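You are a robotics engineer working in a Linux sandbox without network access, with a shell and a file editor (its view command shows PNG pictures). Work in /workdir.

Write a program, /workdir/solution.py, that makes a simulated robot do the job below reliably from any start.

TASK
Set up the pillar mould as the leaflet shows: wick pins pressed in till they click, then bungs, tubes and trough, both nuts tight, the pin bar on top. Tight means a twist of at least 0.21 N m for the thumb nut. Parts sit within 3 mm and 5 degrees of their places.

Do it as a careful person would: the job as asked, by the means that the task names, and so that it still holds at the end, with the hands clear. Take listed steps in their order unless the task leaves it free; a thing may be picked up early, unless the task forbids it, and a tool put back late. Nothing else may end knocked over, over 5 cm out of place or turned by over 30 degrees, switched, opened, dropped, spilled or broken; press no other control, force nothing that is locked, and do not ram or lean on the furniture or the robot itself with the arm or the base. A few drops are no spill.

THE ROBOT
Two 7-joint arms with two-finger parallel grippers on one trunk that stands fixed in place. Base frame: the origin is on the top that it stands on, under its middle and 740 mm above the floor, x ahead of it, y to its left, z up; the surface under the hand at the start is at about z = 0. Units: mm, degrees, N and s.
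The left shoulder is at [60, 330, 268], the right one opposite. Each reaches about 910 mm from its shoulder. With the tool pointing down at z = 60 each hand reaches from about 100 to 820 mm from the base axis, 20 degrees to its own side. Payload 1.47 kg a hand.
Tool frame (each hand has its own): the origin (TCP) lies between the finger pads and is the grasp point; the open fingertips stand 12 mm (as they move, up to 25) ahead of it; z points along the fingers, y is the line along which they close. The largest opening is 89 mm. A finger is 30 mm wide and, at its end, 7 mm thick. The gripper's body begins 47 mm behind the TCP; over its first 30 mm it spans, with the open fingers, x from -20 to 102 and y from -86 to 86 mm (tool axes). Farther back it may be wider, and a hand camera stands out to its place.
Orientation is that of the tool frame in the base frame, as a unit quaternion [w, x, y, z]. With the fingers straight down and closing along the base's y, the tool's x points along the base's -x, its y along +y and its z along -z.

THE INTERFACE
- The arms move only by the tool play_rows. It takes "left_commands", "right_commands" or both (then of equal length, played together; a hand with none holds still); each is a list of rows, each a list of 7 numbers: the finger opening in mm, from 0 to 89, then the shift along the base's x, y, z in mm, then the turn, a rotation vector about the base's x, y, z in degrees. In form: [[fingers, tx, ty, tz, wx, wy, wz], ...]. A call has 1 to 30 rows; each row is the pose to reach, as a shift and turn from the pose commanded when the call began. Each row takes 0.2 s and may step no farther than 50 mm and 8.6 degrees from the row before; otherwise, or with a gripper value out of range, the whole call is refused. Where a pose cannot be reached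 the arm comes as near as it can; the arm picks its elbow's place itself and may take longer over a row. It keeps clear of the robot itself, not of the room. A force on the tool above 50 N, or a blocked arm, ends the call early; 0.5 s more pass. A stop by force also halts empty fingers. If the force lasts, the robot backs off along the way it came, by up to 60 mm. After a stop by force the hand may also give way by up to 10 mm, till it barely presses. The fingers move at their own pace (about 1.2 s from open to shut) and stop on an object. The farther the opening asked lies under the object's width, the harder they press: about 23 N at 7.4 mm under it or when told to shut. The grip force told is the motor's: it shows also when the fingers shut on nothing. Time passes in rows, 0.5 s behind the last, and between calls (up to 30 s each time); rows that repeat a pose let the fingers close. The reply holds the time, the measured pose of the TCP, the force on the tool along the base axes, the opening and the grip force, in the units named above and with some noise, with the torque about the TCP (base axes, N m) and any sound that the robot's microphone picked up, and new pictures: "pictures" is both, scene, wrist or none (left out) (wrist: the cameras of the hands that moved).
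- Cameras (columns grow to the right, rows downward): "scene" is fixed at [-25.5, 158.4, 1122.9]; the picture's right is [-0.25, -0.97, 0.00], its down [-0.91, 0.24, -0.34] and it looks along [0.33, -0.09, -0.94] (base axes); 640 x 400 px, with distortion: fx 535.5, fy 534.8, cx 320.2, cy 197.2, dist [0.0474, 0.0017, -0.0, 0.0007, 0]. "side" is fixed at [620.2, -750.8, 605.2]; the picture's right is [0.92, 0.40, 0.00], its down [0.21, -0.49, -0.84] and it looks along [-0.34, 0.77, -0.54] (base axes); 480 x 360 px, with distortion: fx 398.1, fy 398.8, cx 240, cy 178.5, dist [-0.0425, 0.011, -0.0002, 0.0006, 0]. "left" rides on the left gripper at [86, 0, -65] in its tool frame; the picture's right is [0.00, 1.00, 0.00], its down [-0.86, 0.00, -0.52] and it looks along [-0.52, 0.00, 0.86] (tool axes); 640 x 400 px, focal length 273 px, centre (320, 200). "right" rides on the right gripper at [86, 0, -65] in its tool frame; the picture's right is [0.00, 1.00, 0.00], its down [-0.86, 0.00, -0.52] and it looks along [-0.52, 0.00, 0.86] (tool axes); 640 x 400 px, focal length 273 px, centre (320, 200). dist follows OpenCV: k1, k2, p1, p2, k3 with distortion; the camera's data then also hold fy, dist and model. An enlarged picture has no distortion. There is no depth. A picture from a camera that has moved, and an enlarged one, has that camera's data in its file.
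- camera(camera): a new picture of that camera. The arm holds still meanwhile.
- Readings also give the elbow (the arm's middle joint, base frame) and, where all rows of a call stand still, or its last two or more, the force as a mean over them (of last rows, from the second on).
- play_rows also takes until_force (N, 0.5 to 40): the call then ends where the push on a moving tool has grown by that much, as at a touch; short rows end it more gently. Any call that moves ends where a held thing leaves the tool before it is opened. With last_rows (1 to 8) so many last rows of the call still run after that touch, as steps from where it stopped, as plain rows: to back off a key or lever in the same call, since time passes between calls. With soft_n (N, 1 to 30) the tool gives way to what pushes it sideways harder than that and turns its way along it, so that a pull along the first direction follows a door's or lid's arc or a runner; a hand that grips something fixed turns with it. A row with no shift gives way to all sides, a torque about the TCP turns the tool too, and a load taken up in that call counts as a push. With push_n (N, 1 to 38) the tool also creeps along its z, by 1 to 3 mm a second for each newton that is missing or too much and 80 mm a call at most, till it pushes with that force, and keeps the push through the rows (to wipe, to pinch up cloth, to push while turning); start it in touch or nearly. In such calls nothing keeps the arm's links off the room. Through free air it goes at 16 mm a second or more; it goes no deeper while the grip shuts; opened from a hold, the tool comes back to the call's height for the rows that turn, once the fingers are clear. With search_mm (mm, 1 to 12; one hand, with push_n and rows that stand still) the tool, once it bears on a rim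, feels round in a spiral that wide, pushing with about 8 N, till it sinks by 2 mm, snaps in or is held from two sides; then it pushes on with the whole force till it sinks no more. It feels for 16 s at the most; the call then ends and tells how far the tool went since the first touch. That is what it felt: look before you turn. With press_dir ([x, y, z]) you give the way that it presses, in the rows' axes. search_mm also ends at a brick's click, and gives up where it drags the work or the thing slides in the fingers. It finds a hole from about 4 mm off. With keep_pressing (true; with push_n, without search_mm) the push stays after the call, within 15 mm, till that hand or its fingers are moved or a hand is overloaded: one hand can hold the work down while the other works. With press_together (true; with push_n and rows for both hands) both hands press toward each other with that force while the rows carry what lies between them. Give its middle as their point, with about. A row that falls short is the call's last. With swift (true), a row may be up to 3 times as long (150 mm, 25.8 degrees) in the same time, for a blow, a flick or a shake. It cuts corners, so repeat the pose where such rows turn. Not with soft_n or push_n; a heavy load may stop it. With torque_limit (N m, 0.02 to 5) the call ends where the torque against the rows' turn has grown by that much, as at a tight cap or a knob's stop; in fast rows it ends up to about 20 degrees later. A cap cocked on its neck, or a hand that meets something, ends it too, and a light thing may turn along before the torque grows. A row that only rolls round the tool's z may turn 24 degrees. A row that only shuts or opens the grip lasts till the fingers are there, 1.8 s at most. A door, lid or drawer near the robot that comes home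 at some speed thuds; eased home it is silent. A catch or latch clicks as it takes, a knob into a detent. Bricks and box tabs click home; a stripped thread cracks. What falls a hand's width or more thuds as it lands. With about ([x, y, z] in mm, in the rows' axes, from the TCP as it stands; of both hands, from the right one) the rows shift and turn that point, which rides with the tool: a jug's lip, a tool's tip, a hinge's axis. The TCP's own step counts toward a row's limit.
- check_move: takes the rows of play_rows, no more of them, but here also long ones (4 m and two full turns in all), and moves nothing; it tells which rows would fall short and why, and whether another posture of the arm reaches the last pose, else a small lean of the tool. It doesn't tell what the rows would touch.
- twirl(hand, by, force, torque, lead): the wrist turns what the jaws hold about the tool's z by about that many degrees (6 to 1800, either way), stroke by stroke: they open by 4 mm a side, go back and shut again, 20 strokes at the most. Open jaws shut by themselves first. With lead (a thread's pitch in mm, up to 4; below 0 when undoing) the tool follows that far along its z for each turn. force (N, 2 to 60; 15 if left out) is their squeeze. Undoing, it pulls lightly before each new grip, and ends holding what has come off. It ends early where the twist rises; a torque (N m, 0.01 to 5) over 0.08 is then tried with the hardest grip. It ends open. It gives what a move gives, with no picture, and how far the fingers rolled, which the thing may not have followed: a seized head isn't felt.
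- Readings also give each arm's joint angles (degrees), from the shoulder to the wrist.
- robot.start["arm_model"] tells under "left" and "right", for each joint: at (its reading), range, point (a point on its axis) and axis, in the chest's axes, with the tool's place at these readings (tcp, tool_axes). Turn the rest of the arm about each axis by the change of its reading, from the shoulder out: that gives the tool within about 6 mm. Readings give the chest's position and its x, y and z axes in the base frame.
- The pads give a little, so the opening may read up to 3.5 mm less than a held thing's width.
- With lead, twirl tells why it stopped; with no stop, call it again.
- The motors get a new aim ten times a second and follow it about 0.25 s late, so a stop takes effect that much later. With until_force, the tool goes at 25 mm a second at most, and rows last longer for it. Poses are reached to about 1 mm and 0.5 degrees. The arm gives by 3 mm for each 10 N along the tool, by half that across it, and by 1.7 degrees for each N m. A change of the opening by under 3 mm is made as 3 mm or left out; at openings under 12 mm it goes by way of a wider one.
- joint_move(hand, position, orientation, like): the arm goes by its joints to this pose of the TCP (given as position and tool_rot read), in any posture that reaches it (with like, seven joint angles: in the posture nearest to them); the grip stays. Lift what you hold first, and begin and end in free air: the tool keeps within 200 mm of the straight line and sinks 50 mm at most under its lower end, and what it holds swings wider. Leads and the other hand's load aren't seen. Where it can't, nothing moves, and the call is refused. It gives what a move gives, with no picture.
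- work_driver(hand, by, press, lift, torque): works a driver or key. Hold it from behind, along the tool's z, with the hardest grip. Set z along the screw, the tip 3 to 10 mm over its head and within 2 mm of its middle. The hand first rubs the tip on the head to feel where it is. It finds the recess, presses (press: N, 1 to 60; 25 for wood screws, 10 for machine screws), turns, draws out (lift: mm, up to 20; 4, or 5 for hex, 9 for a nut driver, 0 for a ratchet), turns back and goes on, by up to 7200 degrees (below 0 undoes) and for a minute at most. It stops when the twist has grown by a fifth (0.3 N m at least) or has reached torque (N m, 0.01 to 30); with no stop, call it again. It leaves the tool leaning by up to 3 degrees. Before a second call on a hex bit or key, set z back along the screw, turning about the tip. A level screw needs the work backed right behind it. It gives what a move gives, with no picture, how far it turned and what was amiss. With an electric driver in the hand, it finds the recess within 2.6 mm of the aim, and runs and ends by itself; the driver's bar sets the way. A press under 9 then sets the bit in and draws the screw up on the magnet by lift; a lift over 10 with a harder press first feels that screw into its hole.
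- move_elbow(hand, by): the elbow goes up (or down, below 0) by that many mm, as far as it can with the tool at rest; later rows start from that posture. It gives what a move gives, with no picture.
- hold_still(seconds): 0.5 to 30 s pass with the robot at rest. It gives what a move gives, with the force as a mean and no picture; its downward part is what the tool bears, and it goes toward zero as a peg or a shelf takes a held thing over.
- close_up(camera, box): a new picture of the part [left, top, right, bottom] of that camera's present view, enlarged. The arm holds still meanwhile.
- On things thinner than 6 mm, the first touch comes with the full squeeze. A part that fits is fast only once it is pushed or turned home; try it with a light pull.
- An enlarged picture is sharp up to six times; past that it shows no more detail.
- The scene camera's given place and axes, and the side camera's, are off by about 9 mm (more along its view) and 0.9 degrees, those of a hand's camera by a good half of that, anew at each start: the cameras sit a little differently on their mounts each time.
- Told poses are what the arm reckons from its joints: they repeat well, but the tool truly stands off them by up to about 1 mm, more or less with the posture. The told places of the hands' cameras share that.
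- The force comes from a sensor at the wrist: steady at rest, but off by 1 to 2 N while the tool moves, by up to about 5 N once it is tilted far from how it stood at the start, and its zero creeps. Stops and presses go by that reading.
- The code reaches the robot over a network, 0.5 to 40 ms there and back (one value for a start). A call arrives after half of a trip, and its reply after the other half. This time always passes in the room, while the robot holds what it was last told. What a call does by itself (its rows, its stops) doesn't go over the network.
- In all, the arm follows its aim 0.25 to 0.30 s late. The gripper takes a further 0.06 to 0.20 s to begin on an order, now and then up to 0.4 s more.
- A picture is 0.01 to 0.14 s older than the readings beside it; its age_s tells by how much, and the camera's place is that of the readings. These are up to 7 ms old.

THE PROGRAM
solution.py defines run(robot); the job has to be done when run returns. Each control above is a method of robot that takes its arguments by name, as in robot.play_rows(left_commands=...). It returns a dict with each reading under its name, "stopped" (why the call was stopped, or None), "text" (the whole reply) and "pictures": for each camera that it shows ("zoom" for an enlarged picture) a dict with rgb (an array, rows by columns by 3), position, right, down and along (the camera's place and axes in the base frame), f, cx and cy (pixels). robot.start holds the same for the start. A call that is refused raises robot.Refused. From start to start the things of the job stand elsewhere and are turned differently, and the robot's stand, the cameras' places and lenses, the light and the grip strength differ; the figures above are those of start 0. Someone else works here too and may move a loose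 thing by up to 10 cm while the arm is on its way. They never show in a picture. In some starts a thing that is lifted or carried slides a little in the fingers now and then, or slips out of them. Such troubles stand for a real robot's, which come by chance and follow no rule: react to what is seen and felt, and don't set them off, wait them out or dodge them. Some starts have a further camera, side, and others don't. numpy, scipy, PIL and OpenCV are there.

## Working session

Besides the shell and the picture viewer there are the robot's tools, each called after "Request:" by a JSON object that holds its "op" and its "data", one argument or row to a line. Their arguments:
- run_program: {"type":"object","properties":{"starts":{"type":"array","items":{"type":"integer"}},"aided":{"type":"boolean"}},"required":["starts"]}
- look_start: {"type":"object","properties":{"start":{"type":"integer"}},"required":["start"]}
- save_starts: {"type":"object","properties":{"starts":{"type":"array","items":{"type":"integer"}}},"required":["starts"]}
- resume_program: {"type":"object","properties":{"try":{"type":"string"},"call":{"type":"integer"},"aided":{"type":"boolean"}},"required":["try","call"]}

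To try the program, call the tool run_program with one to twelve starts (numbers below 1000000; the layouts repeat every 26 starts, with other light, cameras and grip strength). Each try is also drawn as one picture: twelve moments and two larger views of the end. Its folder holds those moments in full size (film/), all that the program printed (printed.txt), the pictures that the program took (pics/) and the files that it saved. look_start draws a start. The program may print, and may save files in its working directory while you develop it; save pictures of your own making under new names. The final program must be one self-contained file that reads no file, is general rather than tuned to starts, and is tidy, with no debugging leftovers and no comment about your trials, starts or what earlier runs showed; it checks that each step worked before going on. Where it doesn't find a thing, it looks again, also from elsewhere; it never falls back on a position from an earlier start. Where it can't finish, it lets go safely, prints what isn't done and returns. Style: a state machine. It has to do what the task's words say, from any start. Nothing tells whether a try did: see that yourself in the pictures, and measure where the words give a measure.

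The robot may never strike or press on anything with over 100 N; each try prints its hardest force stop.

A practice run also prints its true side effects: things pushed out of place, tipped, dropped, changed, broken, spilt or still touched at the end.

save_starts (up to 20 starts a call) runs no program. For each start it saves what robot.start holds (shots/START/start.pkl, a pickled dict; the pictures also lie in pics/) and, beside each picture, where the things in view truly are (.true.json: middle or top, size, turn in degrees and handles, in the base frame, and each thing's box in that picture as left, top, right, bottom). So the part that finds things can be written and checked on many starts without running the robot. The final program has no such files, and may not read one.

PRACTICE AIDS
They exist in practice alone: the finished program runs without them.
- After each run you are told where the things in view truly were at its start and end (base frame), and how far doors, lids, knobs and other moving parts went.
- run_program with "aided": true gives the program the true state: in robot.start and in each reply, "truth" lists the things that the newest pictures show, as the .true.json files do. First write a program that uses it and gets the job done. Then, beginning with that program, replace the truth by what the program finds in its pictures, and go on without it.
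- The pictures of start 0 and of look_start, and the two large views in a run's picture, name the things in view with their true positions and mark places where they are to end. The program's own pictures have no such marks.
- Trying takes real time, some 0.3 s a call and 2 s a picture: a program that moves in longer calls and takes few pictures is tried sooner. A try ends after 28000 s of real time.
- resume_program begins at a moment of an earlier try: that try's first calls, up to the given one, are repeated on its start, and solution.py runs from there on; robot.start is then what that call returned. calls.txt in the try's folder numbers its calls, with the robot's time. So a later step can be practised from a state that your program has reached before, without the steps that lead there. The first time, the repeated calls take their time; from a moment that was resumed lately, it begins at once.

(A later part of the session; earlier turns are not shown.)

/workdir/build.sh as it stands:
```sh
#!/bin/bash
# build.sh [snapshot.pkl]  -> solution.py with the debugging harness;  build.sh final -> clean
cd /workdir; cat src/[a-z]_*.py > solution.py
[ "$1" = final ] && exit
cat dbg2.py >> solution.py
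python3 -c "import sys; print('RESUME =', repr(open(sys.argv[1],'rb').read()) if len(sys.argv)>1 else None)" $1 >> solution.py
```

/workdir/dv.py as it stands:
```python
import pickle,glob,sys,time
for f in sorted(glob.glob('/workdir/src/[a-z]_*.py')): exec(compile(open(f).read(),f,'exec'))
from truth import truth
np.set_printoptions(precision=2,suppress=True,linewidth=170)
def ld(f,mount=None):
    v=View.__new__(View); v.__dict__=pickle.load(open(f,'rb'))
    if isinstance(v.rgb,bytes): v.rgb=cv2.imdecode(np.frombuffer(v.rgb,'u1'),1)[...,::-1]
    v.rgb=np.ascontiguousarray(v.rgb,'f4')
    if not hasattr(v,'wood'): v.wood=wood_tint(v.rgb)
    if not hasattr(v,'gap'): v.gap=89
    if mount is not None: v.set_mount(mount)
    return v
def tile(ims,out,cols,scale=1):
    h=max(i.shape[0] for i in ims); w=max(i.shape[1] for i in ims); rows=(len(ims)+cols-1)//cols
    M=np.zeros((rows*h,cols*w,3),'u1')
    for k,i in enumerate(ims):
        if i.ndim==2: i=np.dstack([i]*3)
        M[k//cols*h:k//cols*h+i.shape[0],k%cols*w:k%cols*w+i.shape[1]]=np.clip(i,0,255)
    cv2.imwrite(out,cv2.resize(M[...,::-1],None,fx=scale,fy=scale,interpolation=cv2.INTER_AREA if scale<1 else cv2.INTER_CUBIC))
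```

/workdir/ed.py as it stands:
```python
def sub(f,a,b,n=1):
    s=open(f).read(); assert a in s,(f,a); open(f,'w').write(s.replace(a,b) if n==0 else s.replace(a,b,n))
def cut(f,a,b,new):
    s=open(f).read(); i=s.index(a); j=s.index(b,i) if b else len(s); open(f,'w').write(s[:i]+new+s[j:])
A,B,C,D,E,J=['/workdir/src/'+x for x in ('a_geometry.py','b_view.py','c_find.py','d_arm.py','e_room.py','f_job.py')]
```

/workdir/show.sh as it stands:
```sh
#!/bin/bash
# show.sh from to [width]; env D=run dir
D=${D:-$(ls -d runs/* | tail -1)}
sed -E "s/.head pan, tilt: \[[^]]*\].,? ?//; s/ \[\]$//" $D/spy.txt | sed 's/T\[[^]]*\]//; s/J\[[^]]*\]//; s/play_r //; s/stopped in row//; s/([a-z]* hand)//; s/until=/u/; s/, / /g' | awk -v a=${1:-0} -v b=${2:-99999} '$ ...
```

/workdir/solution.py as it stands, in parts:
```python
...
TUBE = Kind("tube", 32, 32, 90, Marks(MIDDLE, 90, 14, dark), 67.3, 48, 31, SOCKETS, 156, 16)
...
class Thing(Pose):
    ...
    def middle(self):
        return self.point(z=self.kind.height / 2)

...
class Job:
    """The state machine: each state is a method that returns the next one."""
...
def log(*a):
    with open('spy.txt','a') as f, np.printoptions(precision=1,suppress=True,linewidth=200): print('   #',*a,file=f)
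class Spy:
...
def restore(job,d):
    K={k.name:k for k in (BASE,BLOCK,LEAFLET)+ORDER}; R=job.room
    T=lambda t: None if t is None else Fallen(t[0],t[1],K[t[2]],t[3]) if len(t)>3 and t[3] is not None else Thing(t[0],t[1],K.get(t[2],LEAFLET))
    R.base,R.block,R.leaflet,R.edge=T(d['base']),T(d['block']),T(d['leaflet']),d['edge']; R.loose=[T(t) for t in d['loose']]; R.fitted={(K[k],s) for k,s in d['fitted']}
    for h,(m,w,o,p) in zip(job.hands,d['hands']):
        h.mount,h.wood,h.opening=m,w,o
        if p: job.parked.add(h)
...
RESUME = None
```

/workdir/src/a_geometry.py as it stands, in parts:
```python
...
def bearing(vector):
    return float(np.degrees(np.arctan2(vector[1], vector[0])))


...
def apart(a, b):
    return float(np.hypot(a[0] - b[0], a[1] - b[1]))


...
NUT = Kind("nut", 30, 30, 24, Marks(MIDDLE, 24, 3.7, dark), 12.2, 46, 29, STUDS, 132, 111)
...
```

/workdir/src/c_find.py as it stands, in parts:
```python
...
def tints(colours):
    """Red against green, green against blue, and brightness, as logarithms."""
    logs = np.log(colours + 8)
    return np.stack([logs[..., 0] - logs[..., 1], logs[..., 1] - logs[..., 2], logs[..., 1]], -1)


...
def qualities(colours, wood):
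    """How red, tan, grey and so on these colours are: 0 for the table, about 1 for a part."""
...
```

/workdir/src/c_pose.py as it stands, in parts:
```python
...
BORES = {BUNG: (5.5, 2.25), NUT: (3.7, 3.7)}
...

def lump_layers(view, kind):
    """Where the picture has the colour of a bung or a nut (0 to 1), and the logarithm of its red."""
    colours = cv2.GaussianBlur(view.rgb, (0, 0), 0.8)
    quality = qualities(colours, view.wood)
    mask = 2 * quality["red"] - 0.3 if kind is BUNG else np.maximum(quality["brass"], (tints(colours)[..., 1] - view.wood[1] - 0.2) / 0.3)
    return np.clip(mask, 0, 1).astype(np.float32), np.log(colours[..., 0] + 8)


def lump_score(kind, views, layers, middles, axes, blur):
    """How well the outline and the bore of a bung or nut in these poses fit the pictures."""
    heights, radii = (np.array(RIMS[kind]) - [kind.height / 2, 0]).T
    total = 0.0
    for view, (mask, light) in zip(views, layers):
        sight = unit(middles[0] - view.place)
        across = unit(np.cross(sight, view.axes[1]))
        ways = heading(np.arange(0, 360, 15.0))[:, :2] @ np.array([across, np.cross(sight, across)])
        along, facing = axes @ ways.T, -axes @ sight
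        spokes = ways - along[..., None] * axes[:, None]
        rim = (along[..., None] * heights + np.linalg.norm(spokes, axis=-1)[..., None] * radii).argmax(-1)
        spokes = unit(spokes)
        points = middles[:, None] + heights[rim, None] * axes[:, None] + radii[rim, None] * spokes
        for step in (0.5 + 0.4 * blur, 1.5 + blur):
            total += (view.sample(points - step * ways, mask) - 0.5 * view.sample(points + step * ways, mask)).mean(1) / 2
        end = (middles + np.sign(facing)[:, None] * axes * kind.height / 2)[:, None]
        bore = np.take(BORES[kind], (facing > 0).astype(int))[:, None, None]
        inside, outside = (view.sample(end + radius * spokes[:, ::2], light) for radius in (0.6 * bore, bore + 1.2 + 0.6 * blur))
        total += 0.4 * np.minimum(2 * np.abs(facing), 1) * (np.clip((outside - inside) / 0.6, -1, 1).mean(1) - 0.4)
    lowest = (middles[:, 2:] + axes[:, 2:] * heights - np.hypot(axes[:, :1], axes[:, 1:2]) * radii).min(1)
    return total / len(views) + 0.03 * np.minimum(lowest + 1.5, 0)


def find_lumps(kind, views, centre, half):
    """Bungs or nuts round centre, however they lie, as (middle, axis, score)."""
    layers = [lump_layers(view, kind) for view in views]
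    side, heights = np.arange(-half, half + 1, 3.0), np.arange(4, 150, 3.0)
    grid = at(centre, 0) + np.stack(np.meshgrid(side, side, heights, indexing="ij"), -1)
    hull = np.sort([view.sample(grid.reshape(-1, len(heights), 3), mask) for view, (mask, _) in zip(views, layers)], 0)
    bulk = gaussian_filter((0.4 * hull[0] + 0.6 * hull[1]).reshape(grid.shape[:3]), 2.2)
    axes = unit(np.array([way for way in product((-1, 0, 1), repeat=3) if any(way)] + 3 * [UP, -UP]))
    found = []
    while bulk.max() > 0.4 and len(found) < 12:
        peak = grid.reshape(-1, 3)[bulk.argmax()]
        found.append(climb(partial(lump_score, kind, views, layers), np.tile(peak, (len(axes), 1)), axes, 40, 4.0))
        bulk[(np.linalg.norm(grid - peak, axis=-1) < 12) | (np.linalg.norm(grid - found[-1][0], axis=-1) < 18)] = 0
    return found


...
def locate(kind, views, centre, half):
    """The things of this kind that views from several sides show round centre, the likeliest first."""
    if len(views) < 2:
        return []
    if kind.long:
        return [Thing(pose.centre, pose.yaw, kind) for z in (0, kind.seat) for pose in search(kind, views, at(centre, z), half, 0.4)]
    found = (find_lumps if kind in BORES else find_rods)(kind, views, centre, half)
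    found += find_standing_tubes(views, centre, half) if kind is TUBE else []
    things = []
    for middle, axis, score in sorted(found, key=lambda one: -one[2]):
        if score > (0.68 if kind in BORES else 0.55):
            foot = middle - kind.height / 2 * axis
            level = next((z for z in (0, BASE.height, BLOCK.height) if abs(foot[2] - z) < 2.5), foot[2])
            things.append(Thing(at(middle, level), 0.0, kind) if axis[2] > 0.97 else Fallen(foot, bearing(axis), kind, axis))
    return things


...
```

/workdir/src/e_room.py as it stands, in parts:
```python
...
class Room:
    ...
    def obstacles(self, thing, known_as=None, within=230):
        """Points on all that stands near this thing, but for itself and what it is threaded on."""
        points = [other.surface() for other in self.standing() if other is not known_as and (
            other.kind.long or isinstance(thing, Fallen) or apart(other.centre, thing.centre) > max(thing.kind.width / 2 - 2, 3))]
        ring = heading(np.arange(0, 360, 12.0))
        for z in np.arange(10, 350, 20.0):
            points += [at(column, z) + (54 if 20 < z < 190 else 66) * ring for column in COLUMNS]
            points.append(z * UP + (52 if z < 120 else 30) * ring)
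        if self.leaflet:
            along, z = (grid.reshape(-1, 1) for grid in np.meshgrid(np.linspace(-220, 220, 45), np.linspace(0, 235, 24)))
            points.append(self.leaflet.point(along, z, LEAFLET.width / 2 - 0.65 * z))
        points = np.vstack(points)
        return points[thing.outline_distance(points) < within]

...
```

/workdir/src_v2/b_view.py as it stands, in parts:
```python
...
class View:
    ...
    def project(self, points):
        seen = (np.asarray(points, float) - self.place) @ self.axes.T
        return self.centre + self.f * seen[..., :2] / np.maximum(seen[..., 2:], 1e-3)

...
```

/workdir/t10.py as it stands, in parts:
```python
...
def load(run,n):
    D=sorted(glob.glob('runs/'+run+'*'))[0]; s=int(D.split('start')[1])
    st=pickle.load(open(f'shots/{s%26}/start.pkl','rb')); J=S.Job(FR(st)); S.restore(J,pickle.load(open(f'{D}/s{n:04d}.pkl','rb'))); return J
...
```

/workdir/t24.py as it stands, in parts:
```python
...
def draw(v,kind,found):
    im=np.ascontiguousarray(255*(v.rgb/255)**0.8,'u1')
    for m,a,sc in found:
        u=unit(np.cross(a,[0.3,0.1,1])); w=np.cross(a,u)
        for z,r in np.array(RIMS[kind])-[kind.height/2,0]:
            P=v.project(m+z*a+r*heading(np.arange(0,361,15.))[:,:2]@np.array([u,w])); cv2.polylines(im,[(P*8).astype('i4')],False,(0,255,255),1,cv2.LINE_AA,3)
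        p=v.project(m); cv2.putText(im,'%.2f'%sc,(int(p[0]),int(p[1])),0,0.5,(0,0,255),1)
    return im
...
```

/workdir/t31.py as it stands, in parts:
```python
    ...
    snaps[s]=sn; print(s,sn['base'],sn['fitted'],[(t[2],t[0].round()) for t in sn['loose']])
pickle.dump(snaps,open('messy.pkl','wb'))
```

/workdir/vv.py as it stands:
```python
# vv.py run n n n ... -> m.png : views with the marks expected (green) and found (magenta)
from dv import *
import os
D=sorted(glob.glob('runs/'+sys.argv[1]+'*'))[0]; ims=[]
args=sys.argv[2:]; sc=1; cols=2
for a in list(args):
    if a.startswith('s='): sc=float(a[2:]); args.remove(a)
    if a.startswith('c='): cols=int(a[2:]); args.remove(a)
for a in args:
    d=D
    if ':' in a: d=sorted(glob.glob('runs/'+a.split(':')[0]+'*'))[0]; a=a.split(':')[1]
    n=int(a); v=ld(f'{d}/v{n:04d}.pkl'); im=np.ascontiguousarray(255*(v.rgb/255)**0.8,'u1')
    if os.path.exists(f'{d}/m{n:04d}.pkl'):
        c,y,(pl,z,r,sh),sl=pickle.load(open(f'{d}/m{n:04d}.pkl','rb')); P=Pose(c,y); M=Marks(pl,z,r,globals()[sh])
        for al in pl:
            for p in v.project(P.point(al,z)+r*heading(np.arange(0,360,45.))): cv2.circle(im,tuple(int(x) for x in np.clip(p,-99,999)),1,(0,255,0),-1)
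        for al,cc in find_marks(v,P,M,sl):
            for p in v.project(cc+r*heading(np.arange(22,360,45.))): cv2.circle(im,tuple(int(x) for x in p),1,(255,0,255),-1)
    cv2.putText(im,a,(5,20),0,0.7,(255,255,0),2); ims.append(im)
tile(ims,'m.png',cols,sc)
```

```bash
cd /workdir && python3 - <<'E'
import pickle,numpy as np
S=pickle.load(open('messy.pkl','rb'))
L=S[64]['loose']; S[64]['loose']=[t for i,t in enumerate(L) if not (t[2]=='nut' and len(t)==3)]
clock={53:526.3,54:553.3,59:605.1,64:500.0,66:582.7}
pickle.dump({clock[s]:v for s,v in S.items()},open('messy_by_clock.pkl','wb'))
from ed import *
P='/workdir/src/c_pose.py'
sub(P,"score > (0.68 if kind in BORES else 0.55)","score > (0.55 if kind is TUBE else 0.67)")
E
cat > mkmulti.sh <<'E'
#!/bin/bash
# mkmulti.sh snapshots.pkl < body : like mkexp, with the snapshot chosen by the clock
./build.sh $1; cat until.txt >> solution.py; tee last_exp.txt >> solution.py; cat >> solution.py <<'F'
def run(robot):
    S=_p.loads(RESUME); job=Job(Spy(robot)); restore(job,S[min(S,key=lambda c:abs(c-robot.start['clock']))]); exp(job); log('END real %.0f'%(_t.time()-job.robot.t0))
F
E
chmod +x mkmulti.sh
./mkmulti.sh messy_by_clock.pkl > /dev/null <<'E'
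def exp(job):
    R=job.room; state=job.choose; n=0
    while state and state!=job.approach and state!=job.look_again and n<9:
        n+=state==job.take_up
        try: state=state()
        except Slipped: state=job.recover
        except Stuck as e: log('NOTE stuck',e); break
    log('NOTE left', [(t.kind.name,t.middle().round()) for t in R.loose if isinstance(t,Fallen)])
E
```

```text
(no output)
```

Request:
{"op": "resume_program", "data": {
  "try": "runs/039_start59",
  "call": 412
}}

```text
start 59: the program ran to its end; ended at 2009 s after 699 calls; force stops 0; side effects: none; picture: runs/040_start59/film.png
truly, at the start (base frame, mm): mould base middle [336.0, -109.0, 63.0], turned -89.0 degrees; bung middle [402.0, 115.0, 10.0], turned 67.0 degrees; mould tube middle [317.0, -405.0, 45.0], turned -56.0 degrees; bung middle [455.0, 211.0, 10.0], turned -143.0 degrees; mould tube middle [233.0, -320.0, 45.0], turned -52.0 degrees; bung middle [279.0, 328.0, 10.0], turned -8.0 degrees; mould tube middle [425.0, -304.0, 45.0], turned -82.0 degrees; bung middle [382.0, 300.0, 10.0], turned -82.0 degrees; mould tube middle [442.0, -253.0, 45.0], turned -7.0 degrees; bung middle [128.0, 173.0, 10.0], turned 20.0 degrees; mould tube middle [529.0, -365.0, 45.0], turned 154.0 degrees; pouring trough middle [135.0, -67.0, 8.0], turned 95.0 degrees; pin bar middle [435.0, -62.0, 8.0], turned 94.0 degrees; wick pin middle [270.0, 268.0, 74.0], turned 86.0 degrees; wick pin middle [268.0, 228.0, 74.0], turned 86.0 degrees; wick pin middle [268.0, 186.0, 74.0], turned 86.0 degrees
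truly, at the end (base frame, mm): mould base middle [336.0, -109.0, 63.0], turned -89.0 degrees; bung middle [402.0, 115.0, 10.0], turned 67.0 degrees; mould tube middle [259.0, -482.0, 45.0], turned -118.0 degrees; bung middle [455.0, 211.0, 10.0], turned -143.0 degrees; mould tube middle [233.0, -320.0, 45.0], turned -52.0 degrees; bung middle [338.0, 531.0, 12.0], turned -41.0 degrees; mould tube middle [531.0, -382.0, 45.0], turned 107.0 degrees; bung middle [452.0, 217.0, 34.0], turned -122.0 degrees; mould tube middle [442.0, -253.0, 45.0], turned -7.0 degrees; bung middle [128.0, 173.0, 10.0], turned 20.0 degrees; mould tube middle [440.0, -383.0, 45.0], turned 169.0 degrees; pouring trough middle [135.0, -67.0, 8.0], turned 95.0 degrees; pin bar middle [435.0, -62.0, 8.0], turned 94.0 degrees; wick pin middle [464.0, 52.0, 11.0], turned -38.0 degrees; wick pin middle [280.0, -30.0, 2.0], turned -1.0 degrees; wick pin middle [310.0, 9.0, 14.0], turned -175.0 degrees
The pin slipped out of the fingers.
```

```bash
cd /workdir; ./brief.sh $(ls runs | tail -1)
```

```text
== 040_start59
0: tube -100 r (305 -427) lean-45 RELAY T68.8 {locate tube [32, 35, 38] 261,-481,45/0}
38: tube -100 r (407 -74) lean35 RELAY T67.6 {locate tube [68, 71, 74] 531,-380,45/0}
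74: bung -100 l (397 150) lean-55 RELAY T49.9 {locate bung [139, 142, 147] NONE} {locate bung [150, 153, 156] NONE} {locate bung [159, 162, 166] NONE} {locate bung [190, 194, 198] NONE} {locate bung [202, 207, 212] NONE} {locate bung [230, 234, 237] NONE} {locate bung [240, 243, 246] NONE} {locate bung [249, 252, 255] NONE}
255: tube -100 r (382 -319) lean35 RELAY T67.3 {locate tube [285, 288, 291] 440,-382,45/0 441,-357,79/0}
291: nut -100 r (348 -99) lean-45 RELAY T112.0 {locate nut [322, 325, 328] 533,-381,92/0 534,-381,92/0 534,-381,113/86}
328: nut -100 l (414 -169) lean-55 RELAY T79.3 {locate nut [350, 353, 356] NONE} {locate nut [392, 395, 398] NONE} {locate nut [401, 404, 407] NONE} {locate nut [411, 415, 418] NONE} {locate nut [424, 428, 432] NONE} {locate nut [437, 441, 444] NONE} {locate nut [449, 452, 457] NONE} {locate nut [460, 463, 466] NONE} {locate nut [469, 472, 476] NONE} {locate nut [480, 483, 487] NONE} {locate nut [491, 494, 497] NONE} {locate nut [500, 504, 508] NONE} {locate nut [512, 517, 522] NONE} {locate nut [528, 531, 535] NONE} {locate nut [540, 544, 547] NONE} {locate nut [550, 553, 556] NONE} {locate nut [559, 562, 565] NONE}
565: pin -100 l (279 51) lean25 THUD@580 LEFT@580 {locate pin [598, 601, 604] 464,50,11/98 464,50,11/98 464,50,11/98}
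604: pin -100 l (315 -58) lean35 RELAY T41.7 {locate pin [626, 629, 632] 280,-29,2/90 279,-29,2/90 279,-29,2/90} {locate pin [653, 656, 660] NONE} {locate pin [678, 682, 686] 103,-11,15/92 103,-14,15/90 103,-14,15/90}
686: pin -100 l (430 -8) lean25 T41.6 {left [('bung', array([339., 532.,  12.])), ('pin', array([278., -29.,   2.])), ('pin', array([103., -11.,  15.]))]} END real 1844
```

```bash
cd /workdir && D=runs/040_start59 ./show.sh 74 140 170 | grep -v '#.*search' | head -70; D=runs/040_start59 ./show.sh 328 350 170
```

```text
   # NOTE locate tube [68 71 74] 531,-380,45/0
   # > hunt -> choose
   # PLAN bung -100.0 left (396.7 149.8 19 79.1) lean -55 yaw 100 164 room 9.0 spot (455.0 217.4 0 90.1) real 245 Rescue end 30
   # > choose -> take_up
75 joint_ r t802.7 [188.9 -687.0 380.2] F[-0.3 0.3 -0.4]  g52.4 
76 hold_s r secon=0.5 t803.7 [189.3 -686.8 380.1] F[-0.3 0.2 -0.5]  g52.4 
77 joint_ l t806.6 [394.8 159.5 285.2] F[-0.5 0.0 -0.6]  g88.8 
78 hold_s r secon=0.5 t807.7 [189.4 -686.8 380.1] F[-0.3 0.2 -0.4]  g52.4 
80 l t809.5 [394.9 159.5 285.0] F[-0.5 0.0 -0.4]  g47.6 
81 l u4.0 t816.0 [394.8 159.3 137.7] F[-0.6 -0.6 -0.5]  g47.6 
82 l u4.0 t819.4 [395.4 159.6 70.0] F[-0.5 -0.4 -0.5]  g47.6 
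83 l u3 t823.6 [395.5 160.0 35.0] F[-0.7 -0.3 -0.5]  g47.6 
84 l t825.2 [395.4 160.3 35.1] F[-0.6 0.1 0.2]  g26.0 
85 l t826.3 [394.7 160.3 64.7] F[-0.5 -0.4 -0.8]  g25.6 
86 l t828.2 [394.6 160.4 285.0] F[-0.2 0.3 -1.1]  g25.6 
   # > take_up -> stand
87 joint_ l t831.4 [479.0 210.7 285.1] F[-0.5 -0.2 -0.6]  g25.6 
88 hold_s r secon=0.5 t832.4 [189.4 -687.0 380.1] F[-0.3 0.2 -0.4]  g52.4 
89 l u4.0 t839.0 [478.5 211.3 137.3] F[-0.5 -0.2 -0.6]  g25.6 
90 l u4.0 t843.0 [478.0 211.1 53.3] F[-0.5 -0.1 -0.5]  g25.6 
91 l u2.5 t844.3 [478.4 211.2 49.9] F[-0.5 -0.3 -0.1]  g25.6  [' 4 : TOUCH']
92 l t845.9 [478.4 211.2 49.9] F[-0.5 0.0 -0.4]  g53.6 
93 l t847.4 [478.7 211.0 90.5] F[-0.5 -0.2 -0.7]  g53.6 
94 l t849.0 [478.2 210.5 284.6] F[-0.6 0.0 -0.8]  g53.6 
   # > stand -> hunt
95 joint_ l t852.1 [375.8 140.7 284.6] F[0.3 -0.2 -0.2]  g53.6 
96 hold_s r secon=0.5 t853.1 [189.4 -687.0 380.1] F[-0.4 0.2 -0.4]  g52.4 
98 joint_ l t855.4 [517.4 126.6 285.2] F[0.0 -0.4 -0.1]  g53.6 
99 hold_s r secon=0.5 t856.4 [189.4 -687.0 380.1] F[-0.4 0.1 -0.4]  g52.4 
101 joint_ l t859.9 [428.5 324.2 285.1] F[0.1 -0.3 -0.3]  g53.6 
102 hold_s r secon=0.5 t860.9 [189.4 -687.0 380.1] F[-0.3 0.1 -0.4]  g52.4 
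   #  locate bung [97 100 103] 401,115,10/0 401,115,10/0 451,217,34/105
104 joint_ l t869.9 [427.2 428.5 379.9] F[0.4 -0.4 0.4]  g53.6 
105 hold_s r secon=0.5 t870.9 [189.4 -687.0 380.1] F[-0.3 0.2 -0.4]  g52.4 
108 joint_ l t872.5 [427.0 231.0 380.4] F[0.3 -0.1 0.2]  g53.6 
109 hold_s r secon=0.5 t873.5 [189.2 -687.1 380.1] F[-0.3 0.2 -0.3]  g52.4 
111 joint_ l t874.8 [351.0 85.3 380.2] F[-0.3 -0.3 -0.1]  g53.6 
112 hold_s r secon=0.5 t875.8 [189.3 -687.0 380.1] F[-0.4 0.2 -0.3]  g52.4 
114 joint_ l t877.7 [346.3 164.0 380.2] F[0.1 -0.3 -0.1]  g53.6 
115 hold_s r secon=0.5 t878.7 [189.4 -687.0 380.1] F[-0.3 0.1 -0.2]  g52.4 
117 joint_ l t880.5 [434.4 395.7 380.1] F[0.1 -0.3 0.0]  g53.6 
118 hold_s r secon=0.5 t881.5 [189.5 -686.9 380.1] F[-0.3 0.2 -0.3]  g52.4 
119 r t882.6 [189.3 -687.0 379.7] F[-0.2 0.5 -0.1]  g52.4 
121 joint_ r t885.1 [388.9 -520.9 380.7] F[0.0 0.4 0.0]  g52.4 
122 hold_s r secon=0.5 t886.1 [388.9 -520.8 380.5] F[0.0 0.3 0.0]  g52.4 
124 joint_ r t887.8 [426.2 -231.5 379.7] F[-0.6 0.3 0.1]  g52.4 
125 hold_s r secon=0.5 t888.8 [426.3 -232.3 379.8] F[-0.6 0.2 0.1]  g52.4 
127 joint_ r t890.9 [351.5 -86.5 379.2] F[-0.4 0.3 0.2]  g52.4 
128 hold_s r secon=0.5 t891.9 [351.4 -86.5 379.4] F[-0.5 0.2 0.1]  g52.4 
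130 joint_ r t893.4 [152.9 17.6 379.8] F[-0.8 0.1 -0.1]  g52.4 
131 hold_s r secon=0.5 t894.5 [154.0 17.6 379.5] F[-0.5 -0.1 -0.1]  g52.4 
132 r t896.0 [145.8 -11.0 380.2] F[-0.6 0.1 -0.2]  g52.4 
134 r t900.1 [153.0 17.5 380.2] F[-0.6 0.2 -0.2]  g52.4 
135 joint_ r t904.5 [190.3 -687.0 380.6] F[-0.2 0.3 -0.3]  g52.4 
136 hold_s r secon=0.5 t905.5 [190.3 -687.1 380.6] F[-0.2 0.4 -0.2]  g52.4 
137 joint_ l t908.9 [628.3 207.0 284.5] F[-0.3 -0.1 -0.3]  g53.6 
138 hold_s r secon=0.5 t910.0 [190.1 -687.2 379.5] F[-0.3 0.4 -0.2]  g52.4 
140 joint_ l t912.8 [574.1 30.5 285.3] F[0.1 0.1 0.0]  g53.6 
   # NOTE locate nut [322 325 328] 533,-381,92/0 534,-381,92/0 534,-381,113/86
   # > hunt -> choose
   # PLAN nut -100.0 left (414.2 -168.7 25 113.4) lean -55 yaw 180 164 room 4.8 spot (455.0 217.4 0 90.1) real 861 Rescue end 30
   # > choose -> take_up
329 joint_ r t1270.2 [189.2 -687.2 380.4] F[-0.6 0.3 -0.3]  g50.4 
330 hold_s r secon=0.5 t1271.2 [189.6 -686.9 380.1] F[-0.5 0.3 -0.2]  g50.4 
331 joint_ l t1274.9 [403.9 -167.8 285.6] F[0.3 -1.2 1.5]  g53.6 
332 hold_s r secon=0.5 t1275.9 [189.7 -686.9 380.1] F[-0.5 0.4 -0.3]  g50.4 
334 l t1277.3 [403.8 -167.9 285.6] F[0.5 -1.0 1.6]  g43.6 
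335 l u4.0 t1283.9 [404.1 -167.6 136.7] F[0.2 -0.9 1.7]  g43.6 
336 l u4.0 t1287.6 [403.8 -168.5 63.3] F[0.3 -1.3 1.6]  g43.6 
337 l u3 t1292.5 [402.8 -169.2 28.8] F[0.1 -0.9 1.8]  g43.6 
338 l t1294.1 [403.0 -169.3 27.8] F[0.0 -1.4 2.3]  g29.6 
339 l t1295.3 [402.8 -169.0 58.1] F[0.3 -1.2 0.5]  g29.6 
340 l t1297.1 [403.1 -168.3 284.5] F[0.0 -1.0 0.7]  g29.6 
   # > take_up -> stand
341 joint_ l t1300.2 [468.4 213.8 285.5] F[-0.3 -0.3 -0.9]  g29.6 
342 hold_s r secon=0.5 t1301.3 [189.6 -687.0 380.1] F[-0.5 0.3 -0.3]  g50.4 
343 l u4.0 t1307.8 [468.4 213.6 137.4] F[-0.3 0.0 -0.6]  g29.6 
344 l u4.0 t1311.1 [467.8 213.8 79.3] F[-0.8 0.2 0.1]  g29.6  [' 14 : TOUCH']
345 l t1312.7 [467.9 213.8 79.3] F[-0.4 -0.1 -0.2]  g49.7 
346 l t1314.0 [468.4 213.7 119.7] F[-0.6 0.0 -0.3]  g49.7 
347 l t1315.6 [468.3 213.8 285.0] F[-0.7 -0.3 -0.5]  g49.7 
   # > stand -> hunt
348 joint_ l t1318.8 [376.1 141.2 285.3] F[-0.1 -0.1 0.5]  g49.7 
349 hold_s r secon=0.5 t1319.8 [189.7 -686.9 380.1] F[-0.7 0.4 -0.3]  g50.4 
```

View /workdir/runs/040_start59/film.png

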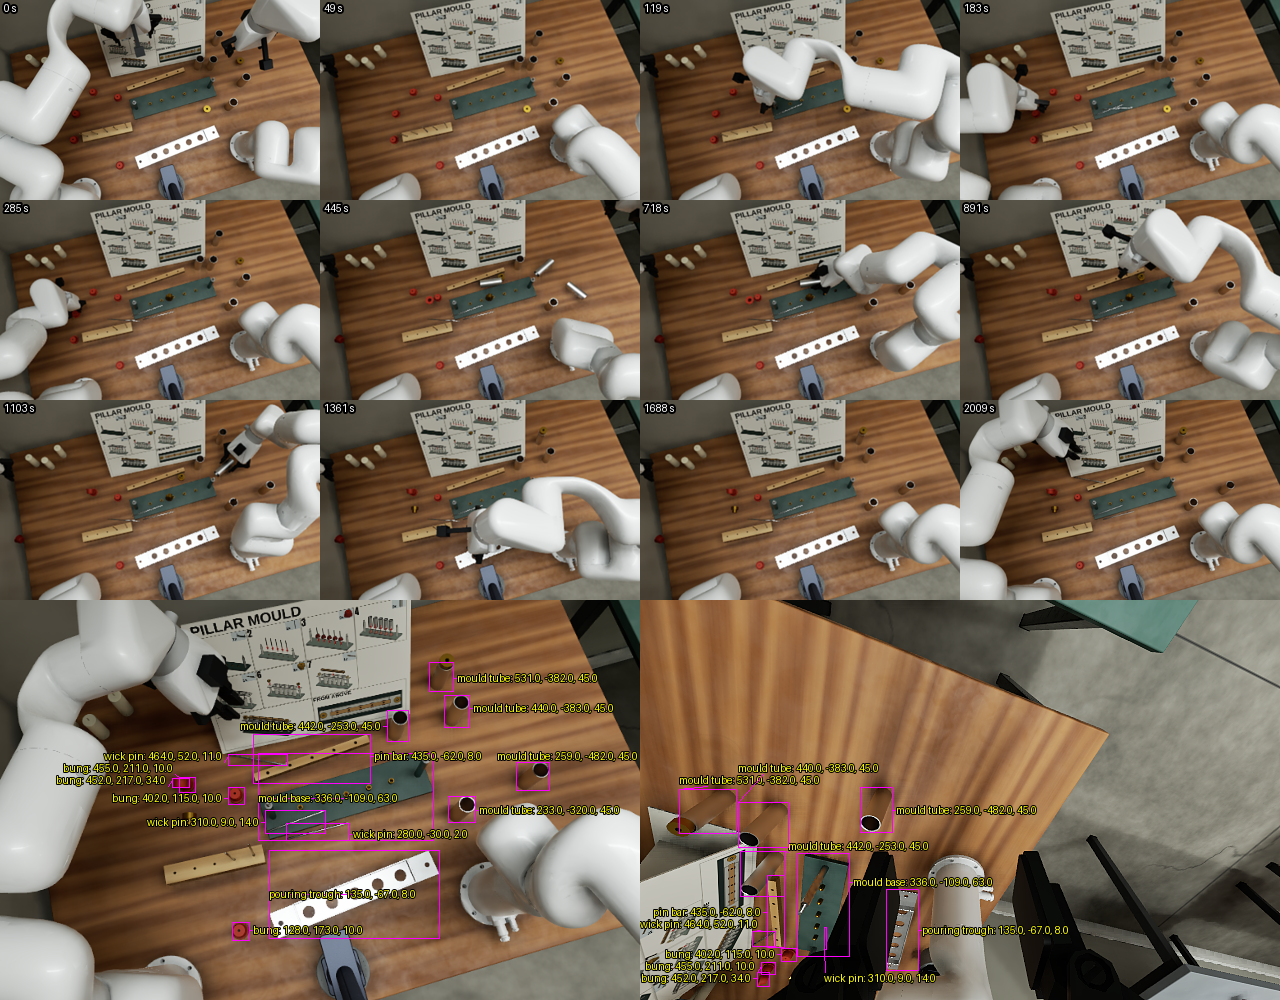

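```bash
cd /workdir && D=runs/040_start59 ./show.sh 565 699 190 | grep -v '#.*search' | grep -v hold_s | head -120; python3 vv.py 040 350 353 356 c=3 s=0.8
```

```text
   # NOTE locate nut [559 562 565] NONE
   # > hunt -> choose
   # PLAN pin -100.0 left (279.0 51.2 3 70.2) lean 25 yaw 250 125 room 8.1 spot None real 1428 Rescue end -65
   # > choose -> take_up
566 joint_ r t1688.1 [190.0 -687.9 379.9] F[-0.9 0.4 0.0]  g50.4 
568 joint_ l t1692.3 [317.9 160.0 284.6] F[-0.1 0.6 -0.1]  g49.7 
571 l t1694.9 [318.7 159.9 284.7] F[-0.2 0.4 -0.2]  g17.6 
572 l u4.0 t1701.5 [318.4 160.3 137.8] F[-0.1 0.3 -0.2]  g17.6 
573 l u4.0 t1705.0 [318.8 160.2 64.0] F[0.2 0.5 0.0]  g17.6 
576 l u3 t1709.3 [317.7 160.4 29.5] F[-0.2 0.2 0.2]  g17.6 
577 l t1710.9 [317.7 160.5 29.5] F[0.1 0.5 -0.2]  g3.6 
578 l t1712.2 [317.9 160.2 59.0] F[-0.2 0.4 -0.5]  g3.6 
579 l t1714.0 [318.2 159.7 285.5] F[-0.2 0.3 -0.5]  g3.6 
   # > take_up -> carry
580 joint_ l t1716.3 [443.4 25.2 370.7] F[-2.2 -3.5 1.5]  g0.0  ['heard: thud' 'stopped : the held thing left the tool; the commanded pose is now the measured one']
581 l t1718.7 [439.7 19.5 370.2] F[0.6 0.0 1.3]  g24.1 
582 l t1719.8 [444.0 28.2 283.6] F[0.7 0.0 1.4]  g24.1 
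   # > recover -> hunt
583 joint_ l t1722.6 [434.5 395.9 380.4] F[0.4 0.2 0.4]  g24.1 
585 joint_ r t1726.9 [378.2 -120.5 284.6] F[-1.2 0.2 0.0]  g50.4 
588 joint_ r t1730.3 [496.4 -41.8 284.8] F[-1.2 0.1 0.2]  g50.4 
591 joint_ r t1735.7 [280.8 -19.3 285.0] F[-1.0 0.1 0.0]  g50.4 
   #  locate pin [587 590 593] 279,-29,3/90 279,-30,3/90 279,-29,3/89
594 joint_ r t1755.2 [190.5 -686.8 379.6] F[-1.0 0.2 0.0]  g50.4 
596 joint_ l t1759.5 [354.1 40.5 285.1] F[0.3 0.1 0.4]  g24.1 
599 joint_ l t1763.0 [454.7 -59.5 285.0] F[0.2 0.2 0.4]  g24.1 
602 joint_ l t1768.3 [434.3 157.0 285.4] F[0.2 0.0 0.2]  g24.1 
   # NOTE locate pin [598 601 604] 464,50,11/98 464,50,11/98 464,50,11/98
   # > hunt -> choose
   # PLAN pin -100.0 left (314.7 -57.5 12 94.2) lean 35 yaw 94 -46 room 0.5 spot (379.9 267.2 0 90.1) real 1553 Rescue end 35
   # > choose -> take_up
605 joint_ l t1781.6 [308.7 29.8 285.3] F[0.3 -0.4 0.8]  g24.1 
608 l t1784.0 [308.8 30.0 285.1] F[0.2 -0.3 0.9]  g12.0 
609 l u4.0 t1790.5 [308.4 30.7 137.8] F[0.3 -0.5 1.0]  g12.0 
610 l u4.0 t1793.7 [308.3 29.6 74.0] F[0.2 -0.5 1.0]  g12.0 
613 l u3 t1798.2 [308.4 29.8 41.7] F[0.2 -0.3 1.7]  g12.0  [' 18 : TOUCH']
614 l t1800.3 [308.0 30.6 285.1] F[0.3 -0.6 0.8]  g12.0 
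   # > take_up -> hunt
615 joint_ l t1802.8 [201.0 -4.8 285.2] F[0.3 0.1 0.3]  g12.0 
618 joint_ l t1806.1 [306.4 -100.0 285.0] F[0.2 0.0 0.5]  g12.0 
621 joint_ l t1810.6 [351.3 111.7 285.5] F[0.5 0.0 0.3]  g12.0 
   #  locate pin [617 620 623] 280,-30,2/90 280,-29,2/90 310,10,13/89
624 joint_ l t1831.8 [201.2 -4.7 284.5] F[0.1 -0.3 0.3]  g12.0 
627 joint_ l t1836.3 [417.7 -12.5 284.9] F[0.0 0.0 0.4]  g12.0 
630 joint_ l t1839.6 [351.1 112.5 284.5] F[0.5 0.0 -0.1]  g12.0 
   # NOTE locate pin [626 629 632] 280,-29,2/90 279,-29,2/90 279,-29,2/90
633 joint_ l t1853.3 [390.3 2.6 284.9] F[0.1 -0.2 0.3]  g12.0 
636 joint_ l t1856.7 [488.8 -99.6 285.1] F[0.3 0.0 0.5]  g12.0 
639 joint_ l t1862.1 [474.0 116.8 285.2] F[0.2 -0.2 0.4]  g12.0 
   #  locate pin [635 638 641] 464,50,11/98 465,52,11/97 465,52,10/98
642 joint_ l t1880.2 [343.3 84.0 284.8] F[0.5 0.0 0.6]  g12.0 
645 joint_ l t1884.2 [483.0 97.0 284.8] F[0.1 -0.2 0.5]  g12.0 
648 joint_ l t1887.9 [431.4 280.9 284.5] F[0.0 -0.2 0.4]  g12.0 
   #  locate pin [644 647 650] 465,52,10/97 465,52,10/97 469,60,10/98
651 joint_ l t1907.0 [161.4 -19.1 285.0] F[0.5 -0.4 0.3]  g12.0 
654 joint_ l t1909.5 [292.2 96.2 284.8] F[0.4 -0.5 0.3]  g12.0 
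657 joint_ l t1912.4 [332.5 226.6 284.3] F[0.2 -0.1 0.5]  g12.0 
659 l t1914.2 [304.5 236.9 284.6] F[0.1 -0.3 0.5]  g12.0 
   # NOTE locate pin [653 656 660] NONE
661 l t1928.9 [332.6 226.4 284.8] F[-0.1 -0.3 0.3]  g12.0 
662 joint_ l t1930.8 [433.9 396.4 380.2] F[0.3 -0.3 0.7]  g12.0 
664 joint_ r t1935.2 [174.7 -85.3 284.7] F[-0.9 0.2 0.1]  g50.4 
667 joint_ r t1938.5 [320.4 10.4 284.7] F[-0.9 0.2 0.0]  g50.4 
670 joint_ r t1941.1 [167.0 76.1 285.0] F[-0.9 0.3 0.2]  g50.4 
672 r t1943.7 [174.8 105.2 285.6] F[-1.1 0.2 0.0]  g50.4 
   #  locate pin [666 669 673] 278,-30,3/90 278,-30,3/90 278,-30,3/90
674 r t1957.8 [166.4 75.8 284.6] F[-0.8 0.3 -0.1]  g50.4 
675 joint_ r t1960.7 [173.1 -76.6 285.2] F[-1.0 0.5 0.1]  g50.4 
677 r t1962.5 [160.8 -103.4 284.9] F[-1.0 0.4 0.0]  g50.4 
679 r t1963.3 [172.6 -76.0 285.2] F[-0.8 0.2 -0.1]  g50.4 
680 joint_ r t1965.5 [301.4 -2.2 285.2] F[-1.0 0.4 -0.2]  g50.4 
683 joint_ r t1968.3 [161.3 58.0 285.1] F[-0.8 0.2 -0.2]  g50.4 
685 r t1970.1 [152.4 87.2 285.4] F[-0.7 0.2 0.3]  g50.4 
   # NOTE locate pin [678 682 686] 103,-11,15/92 103,-14,15/90 103,-14,15/90
   # > hunt -> choose
   # PLAN pin -100.0 left (430.5 -8.2 20 60.4) lean 25 yaw 240 125 room 2.0 spot None real 1818 Rescue end -73
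   # > choose -> take_up
687 r t1982.9 [161.0 58.0 285.0] F[-1.1 0.0 -0.4]  g50.4 
688 joint_ r t1986.7 [189.1 -687.7 380.7] F[-0.9 0.2 -0.1]  g50.4 
690 joint_ l t1990.7 [473.6 68.0 285.5] F[-0.2 0.2 -0.3]  g12.0 
693 l t1993.2 [473.6 67.9 285.3] F[-0.1 0.1 -0.2]  g17.9 
694 l u4.0 t1999.7 [473.2 67.2 138.0] F[0.0 0.0 0.1]  g17.9 
695 l u4.0 t2003.1 [473.4 67.7 69.5] F[-0.1 0.0 0.1]  g17.9 
698 l u3 t2007.0 [473.0 67.4 41.6] F[0.0 0.2 -0.3]  g17.9  [' 16 : TOUCH']
699 l t2009.1 [473.1 67.5 285.1] F[-0.1 0.1 -0.2]  g17.9 
   # > take_up -> hunt
   # NOTE left [('bung' array([339. 532.  12.])) ('pin' array([278. -29.   2.])) ('pin' array([103. -11.  15.]))]
   # END real 1844
```

View /workdir/m.png

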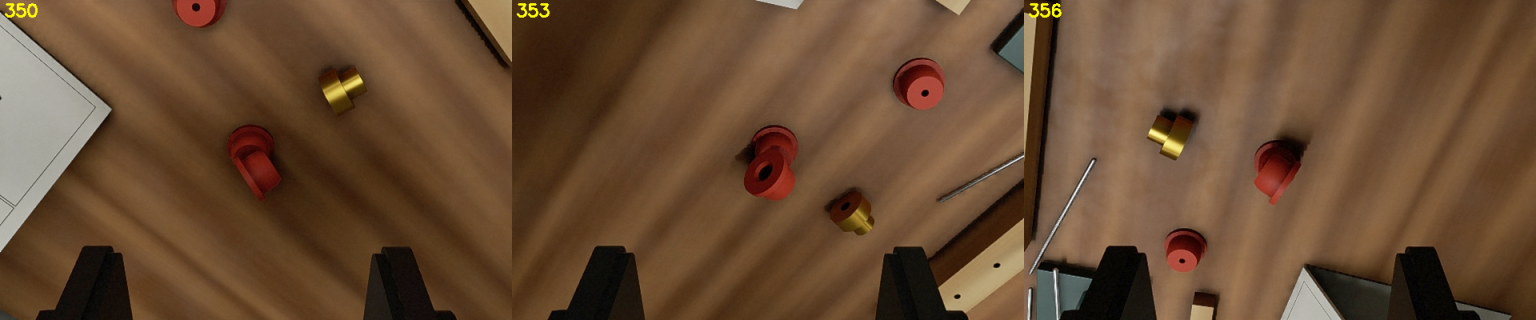

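```bash
cd /workdir && cat > t32.py <<'E'
from t24 import *
ims=[]
for ns,c in (((350,353,356),(455,217,0)),((322,325,328),(533,-381,0))):
    V=[ld(f'runs/040_start59/v{n:04d}.pkl') for n in ns]
    F=sorted(find_lumps(NUT,V,np.array(c,float),130),key=lambda f:-f[2])
    for m,a,sc in F[:5]: print(m.round(1),'tilt %.0f yaw %.0f  %.2f'%(np.degrees(np.arccos(a[2])),bearing(a),sc))
    for v in V:
        p=v.project(F[0][0]).astype(int); sl=np.s_[max(p[1]-50,0):p[1]+50,max(p[0]-50,0):p[0]+50]
        ims+= [draw(v,NUT,F[:1])[sl],np.dstack([255*lump_layers(v,NUT)[0][sl]]*3)]
tile(ims,'m.png',6,2.5)
E
timeout 300 python3 t32.py
```

```text
[516.8  99.2  51.2] tilt 95 yaw 22  0.53
[523.8 103.6  42.4] tilt 90 yaw -148  0.52
[530.7  92.   31.8] tilt 89 yaw -145  0.51
[528.8  95.7  45.6] tilt 90 yaw -145  0.49
[518.3 103.1  36.9] tilt 95 yaw 12  0.48
[ 533.4 -381.5  115.3] tilt 92 yaw 34  0.66
[ 471.7 -255.9   55.9] tilt 75 yaw -29  0.66
[ 485.5 -265.3   47.6] tilt 56 yaw 99  0.62
[ 467.5 -247.    14.6] tilt 74 yaw -30  0.61
[ 469.3 -249.6   42.7] tilt 77 yaw -33  0.59
```

View /workdir/m.png

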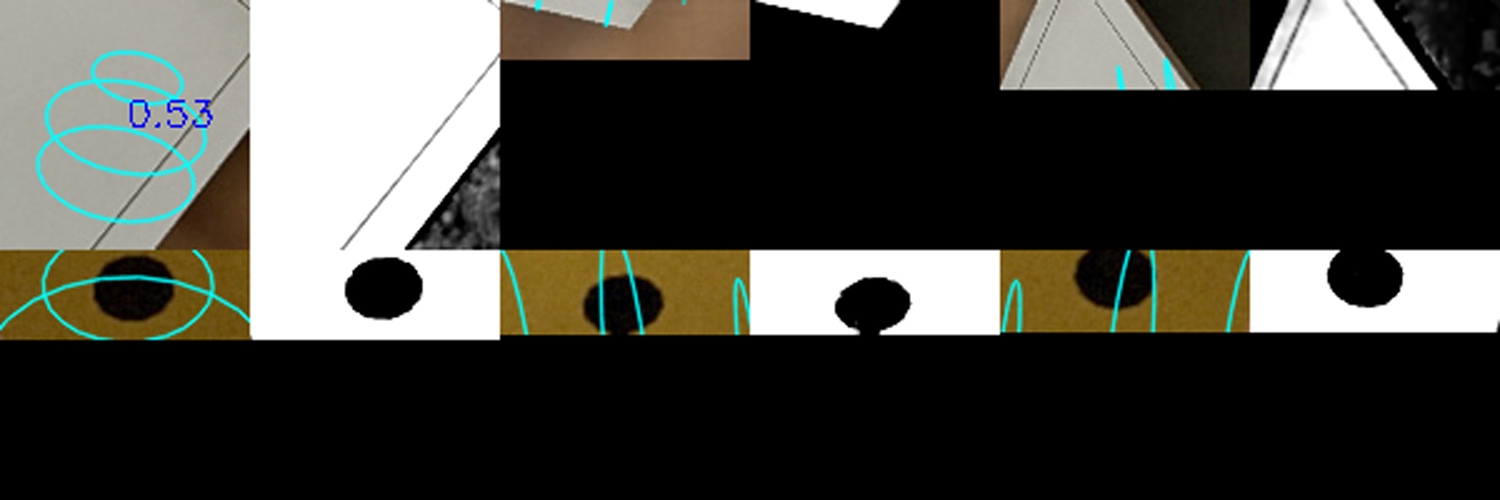

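```bash
cd /workdir && python3 - <<'E'
from ed import *
P='/workdir/src/c_pose.py'
cut(P,"def lump_layers","def lump_score",'''def lump_layers(view, kind):
    """Where the picture has the colour of a bung or a nut (0 to 1), and the logarithm of its red."""
    colours = cv2.GaussianBlur(view.rgb, (0, 0), 0.8)
    quality, golden = qualities(colours, view.wood), tints(colours)[..., 1] - view.wood[1]
    mask = 2 * quality["red"] - 0.3
    if kind is NUT:
        mask = np.clip((golden - 0.2) / 0.3, 0, 1)
        mask = np.maximum(mask, quality["brass"] * np.minimum(8 * cv2.GaussianBlur(mask, (0, 0), view.f / 60), 1))
    return np.clip(mask, 0, 1).astype(np.float32), np.log(colours[..., 0] + 8)


''')
sub(P,'''    bulk = gaussian_filter((0.4 * hull[0] + 0.6 * hull[1]).reshape(grid.shape[:3]), 2.2)
''','''    hull = (0.4 * hull[0] + 0.6 * hull[1]).reshape(grid.shape[:3])
    bulk = gaussian_filter(hull, 2.2) - 0.6 * gaussian_filter(hull, (8, 8, 2))
''')
sub(P,"while bulk.max() > 0.4 and","while bulk.max() > 0.28 and")
sub(E,'''            other.kind.long or isinstance(thing, Fallen) or apart(other.centre, thing.centre) > max(thing.kind.width / 2 - 2, 3))]''',
'''            other.kind.long or other in self.loose or isinstance(thing, Fallen)
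            or apart(other.centre, thing.centre) > max(thing.kind.width / 2 - 2, 3))]''')
E
timeout 300 python3 t32.py; timeout 280 python3 t24.py nut
```

```text
[375.4 220.3  13.7] tilt 91 yaw -15  0.59
[376.9 221.9  17.1] tilt 157 yaw 9  0.41
[ 533.5 -380.8   91.7] tilt 9 yaw -146  0.91
[ 533.7 -380.8   91.7] tilt 9 yaw -146  0.90
[ 534.3 -381.    90.5] tilt 10 yaw -171  0.90
[ 534.2 -380.8   90.8] tilt 10 yaw -161  0.90
[ 532.  -383.3  117.1] tilt 95 yaw 126  0.73
53 142 nut 6.3s
       [ 412.  -201.7   13. ] tilt 4 yaw 179  1.04
53 206 nut 6.8s
       [ 368.4 -155.8   24.8] tilt 1 yaw -24  1.05
       [ 411.6 -202.7   12.7] tilt 9 yaw 105  0.94
53 336 nutc 7.6s
       [ 411.9 -201.7   12.2] tilt 3 yaw -133  1.15
       [ 368.3 -155.3   24.5] tilt 6 yaw -44  1.00
       [ 380.6 -165.1   84.5] tilt 84 yaw -106  0.54
       [ 379.2 -156.4  121.8] tilt 133 yaw -85  0.47
53 345 nutc 5.9s
       [ 368.4 -155.6   24.2] tilt 4 yaw -68  1.14
       [ 411.3 -202.9   12.1] tilt 6 yaw 99  0.85
       [ 407.1 -187.1  108. ] tilt 55 yaw -132  0.35
       [ 412.7 -206.1  130.2] tilt 104 yaw 64  0.27
54 163 nut 0.6s
       [ 47.2 -49.8  16.1] tilt 98 yaw -173  0.36
54 227 nut 2.3s
       [ 404.1 -126.1   13.4] tilt 178 yaw 47  1.00
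54 354 nutc 1.7s
       [ 404.8 -126.4   12.5] tilt 180 yaw 78  1.18
54 364 nutc 4.6s
       [ 38.8 -51.5  14. ] tilt 93 yaw 116  0.93
59 165 nut 6.1s
       [339.6 -94.4  23.4] tilt 69 yaw 146  0.90
59 225 nut 0.2s
59 395 nutc 5.3s
       [338.6 -93.   23.9] tilt 69 yaw 149  0.87
59 404 nutc 2.4s
       [ 414.3 -168.5   13.3] tilt 179 yaw 86  0.91
64 325 nutc 4.1s
       [ 289.2 -296.9   13.4] tilt 1 yaw 90  1.17
64 334 nutc 3.6s
       [ 424.2 -297.1   13.3] tilt 2 yaw -75  1.19
66 161 nut 4.4s
       [ 290.4 -226.3   11.5] tilt 8 yaw 70  0.98
       [ 445.4 -270.4   11.6] tilt 174 yaw -44  0.55
66 227 nut 5.7s
       [ 319.3 -194.6   11.9] tilt 2 yaw 91  1.08
       [ 445.5 -270.3   11.6] tilt 176 yaw -52  0.88
66 378 nutc 3.8s
       [ 319.3 -194.6   11.3] tilt 1 yaw 100  1.06
66 387 nutc 0.8s
       [ 445.4 -271.    11.3] tilt 179 yaw 108  0.96
```

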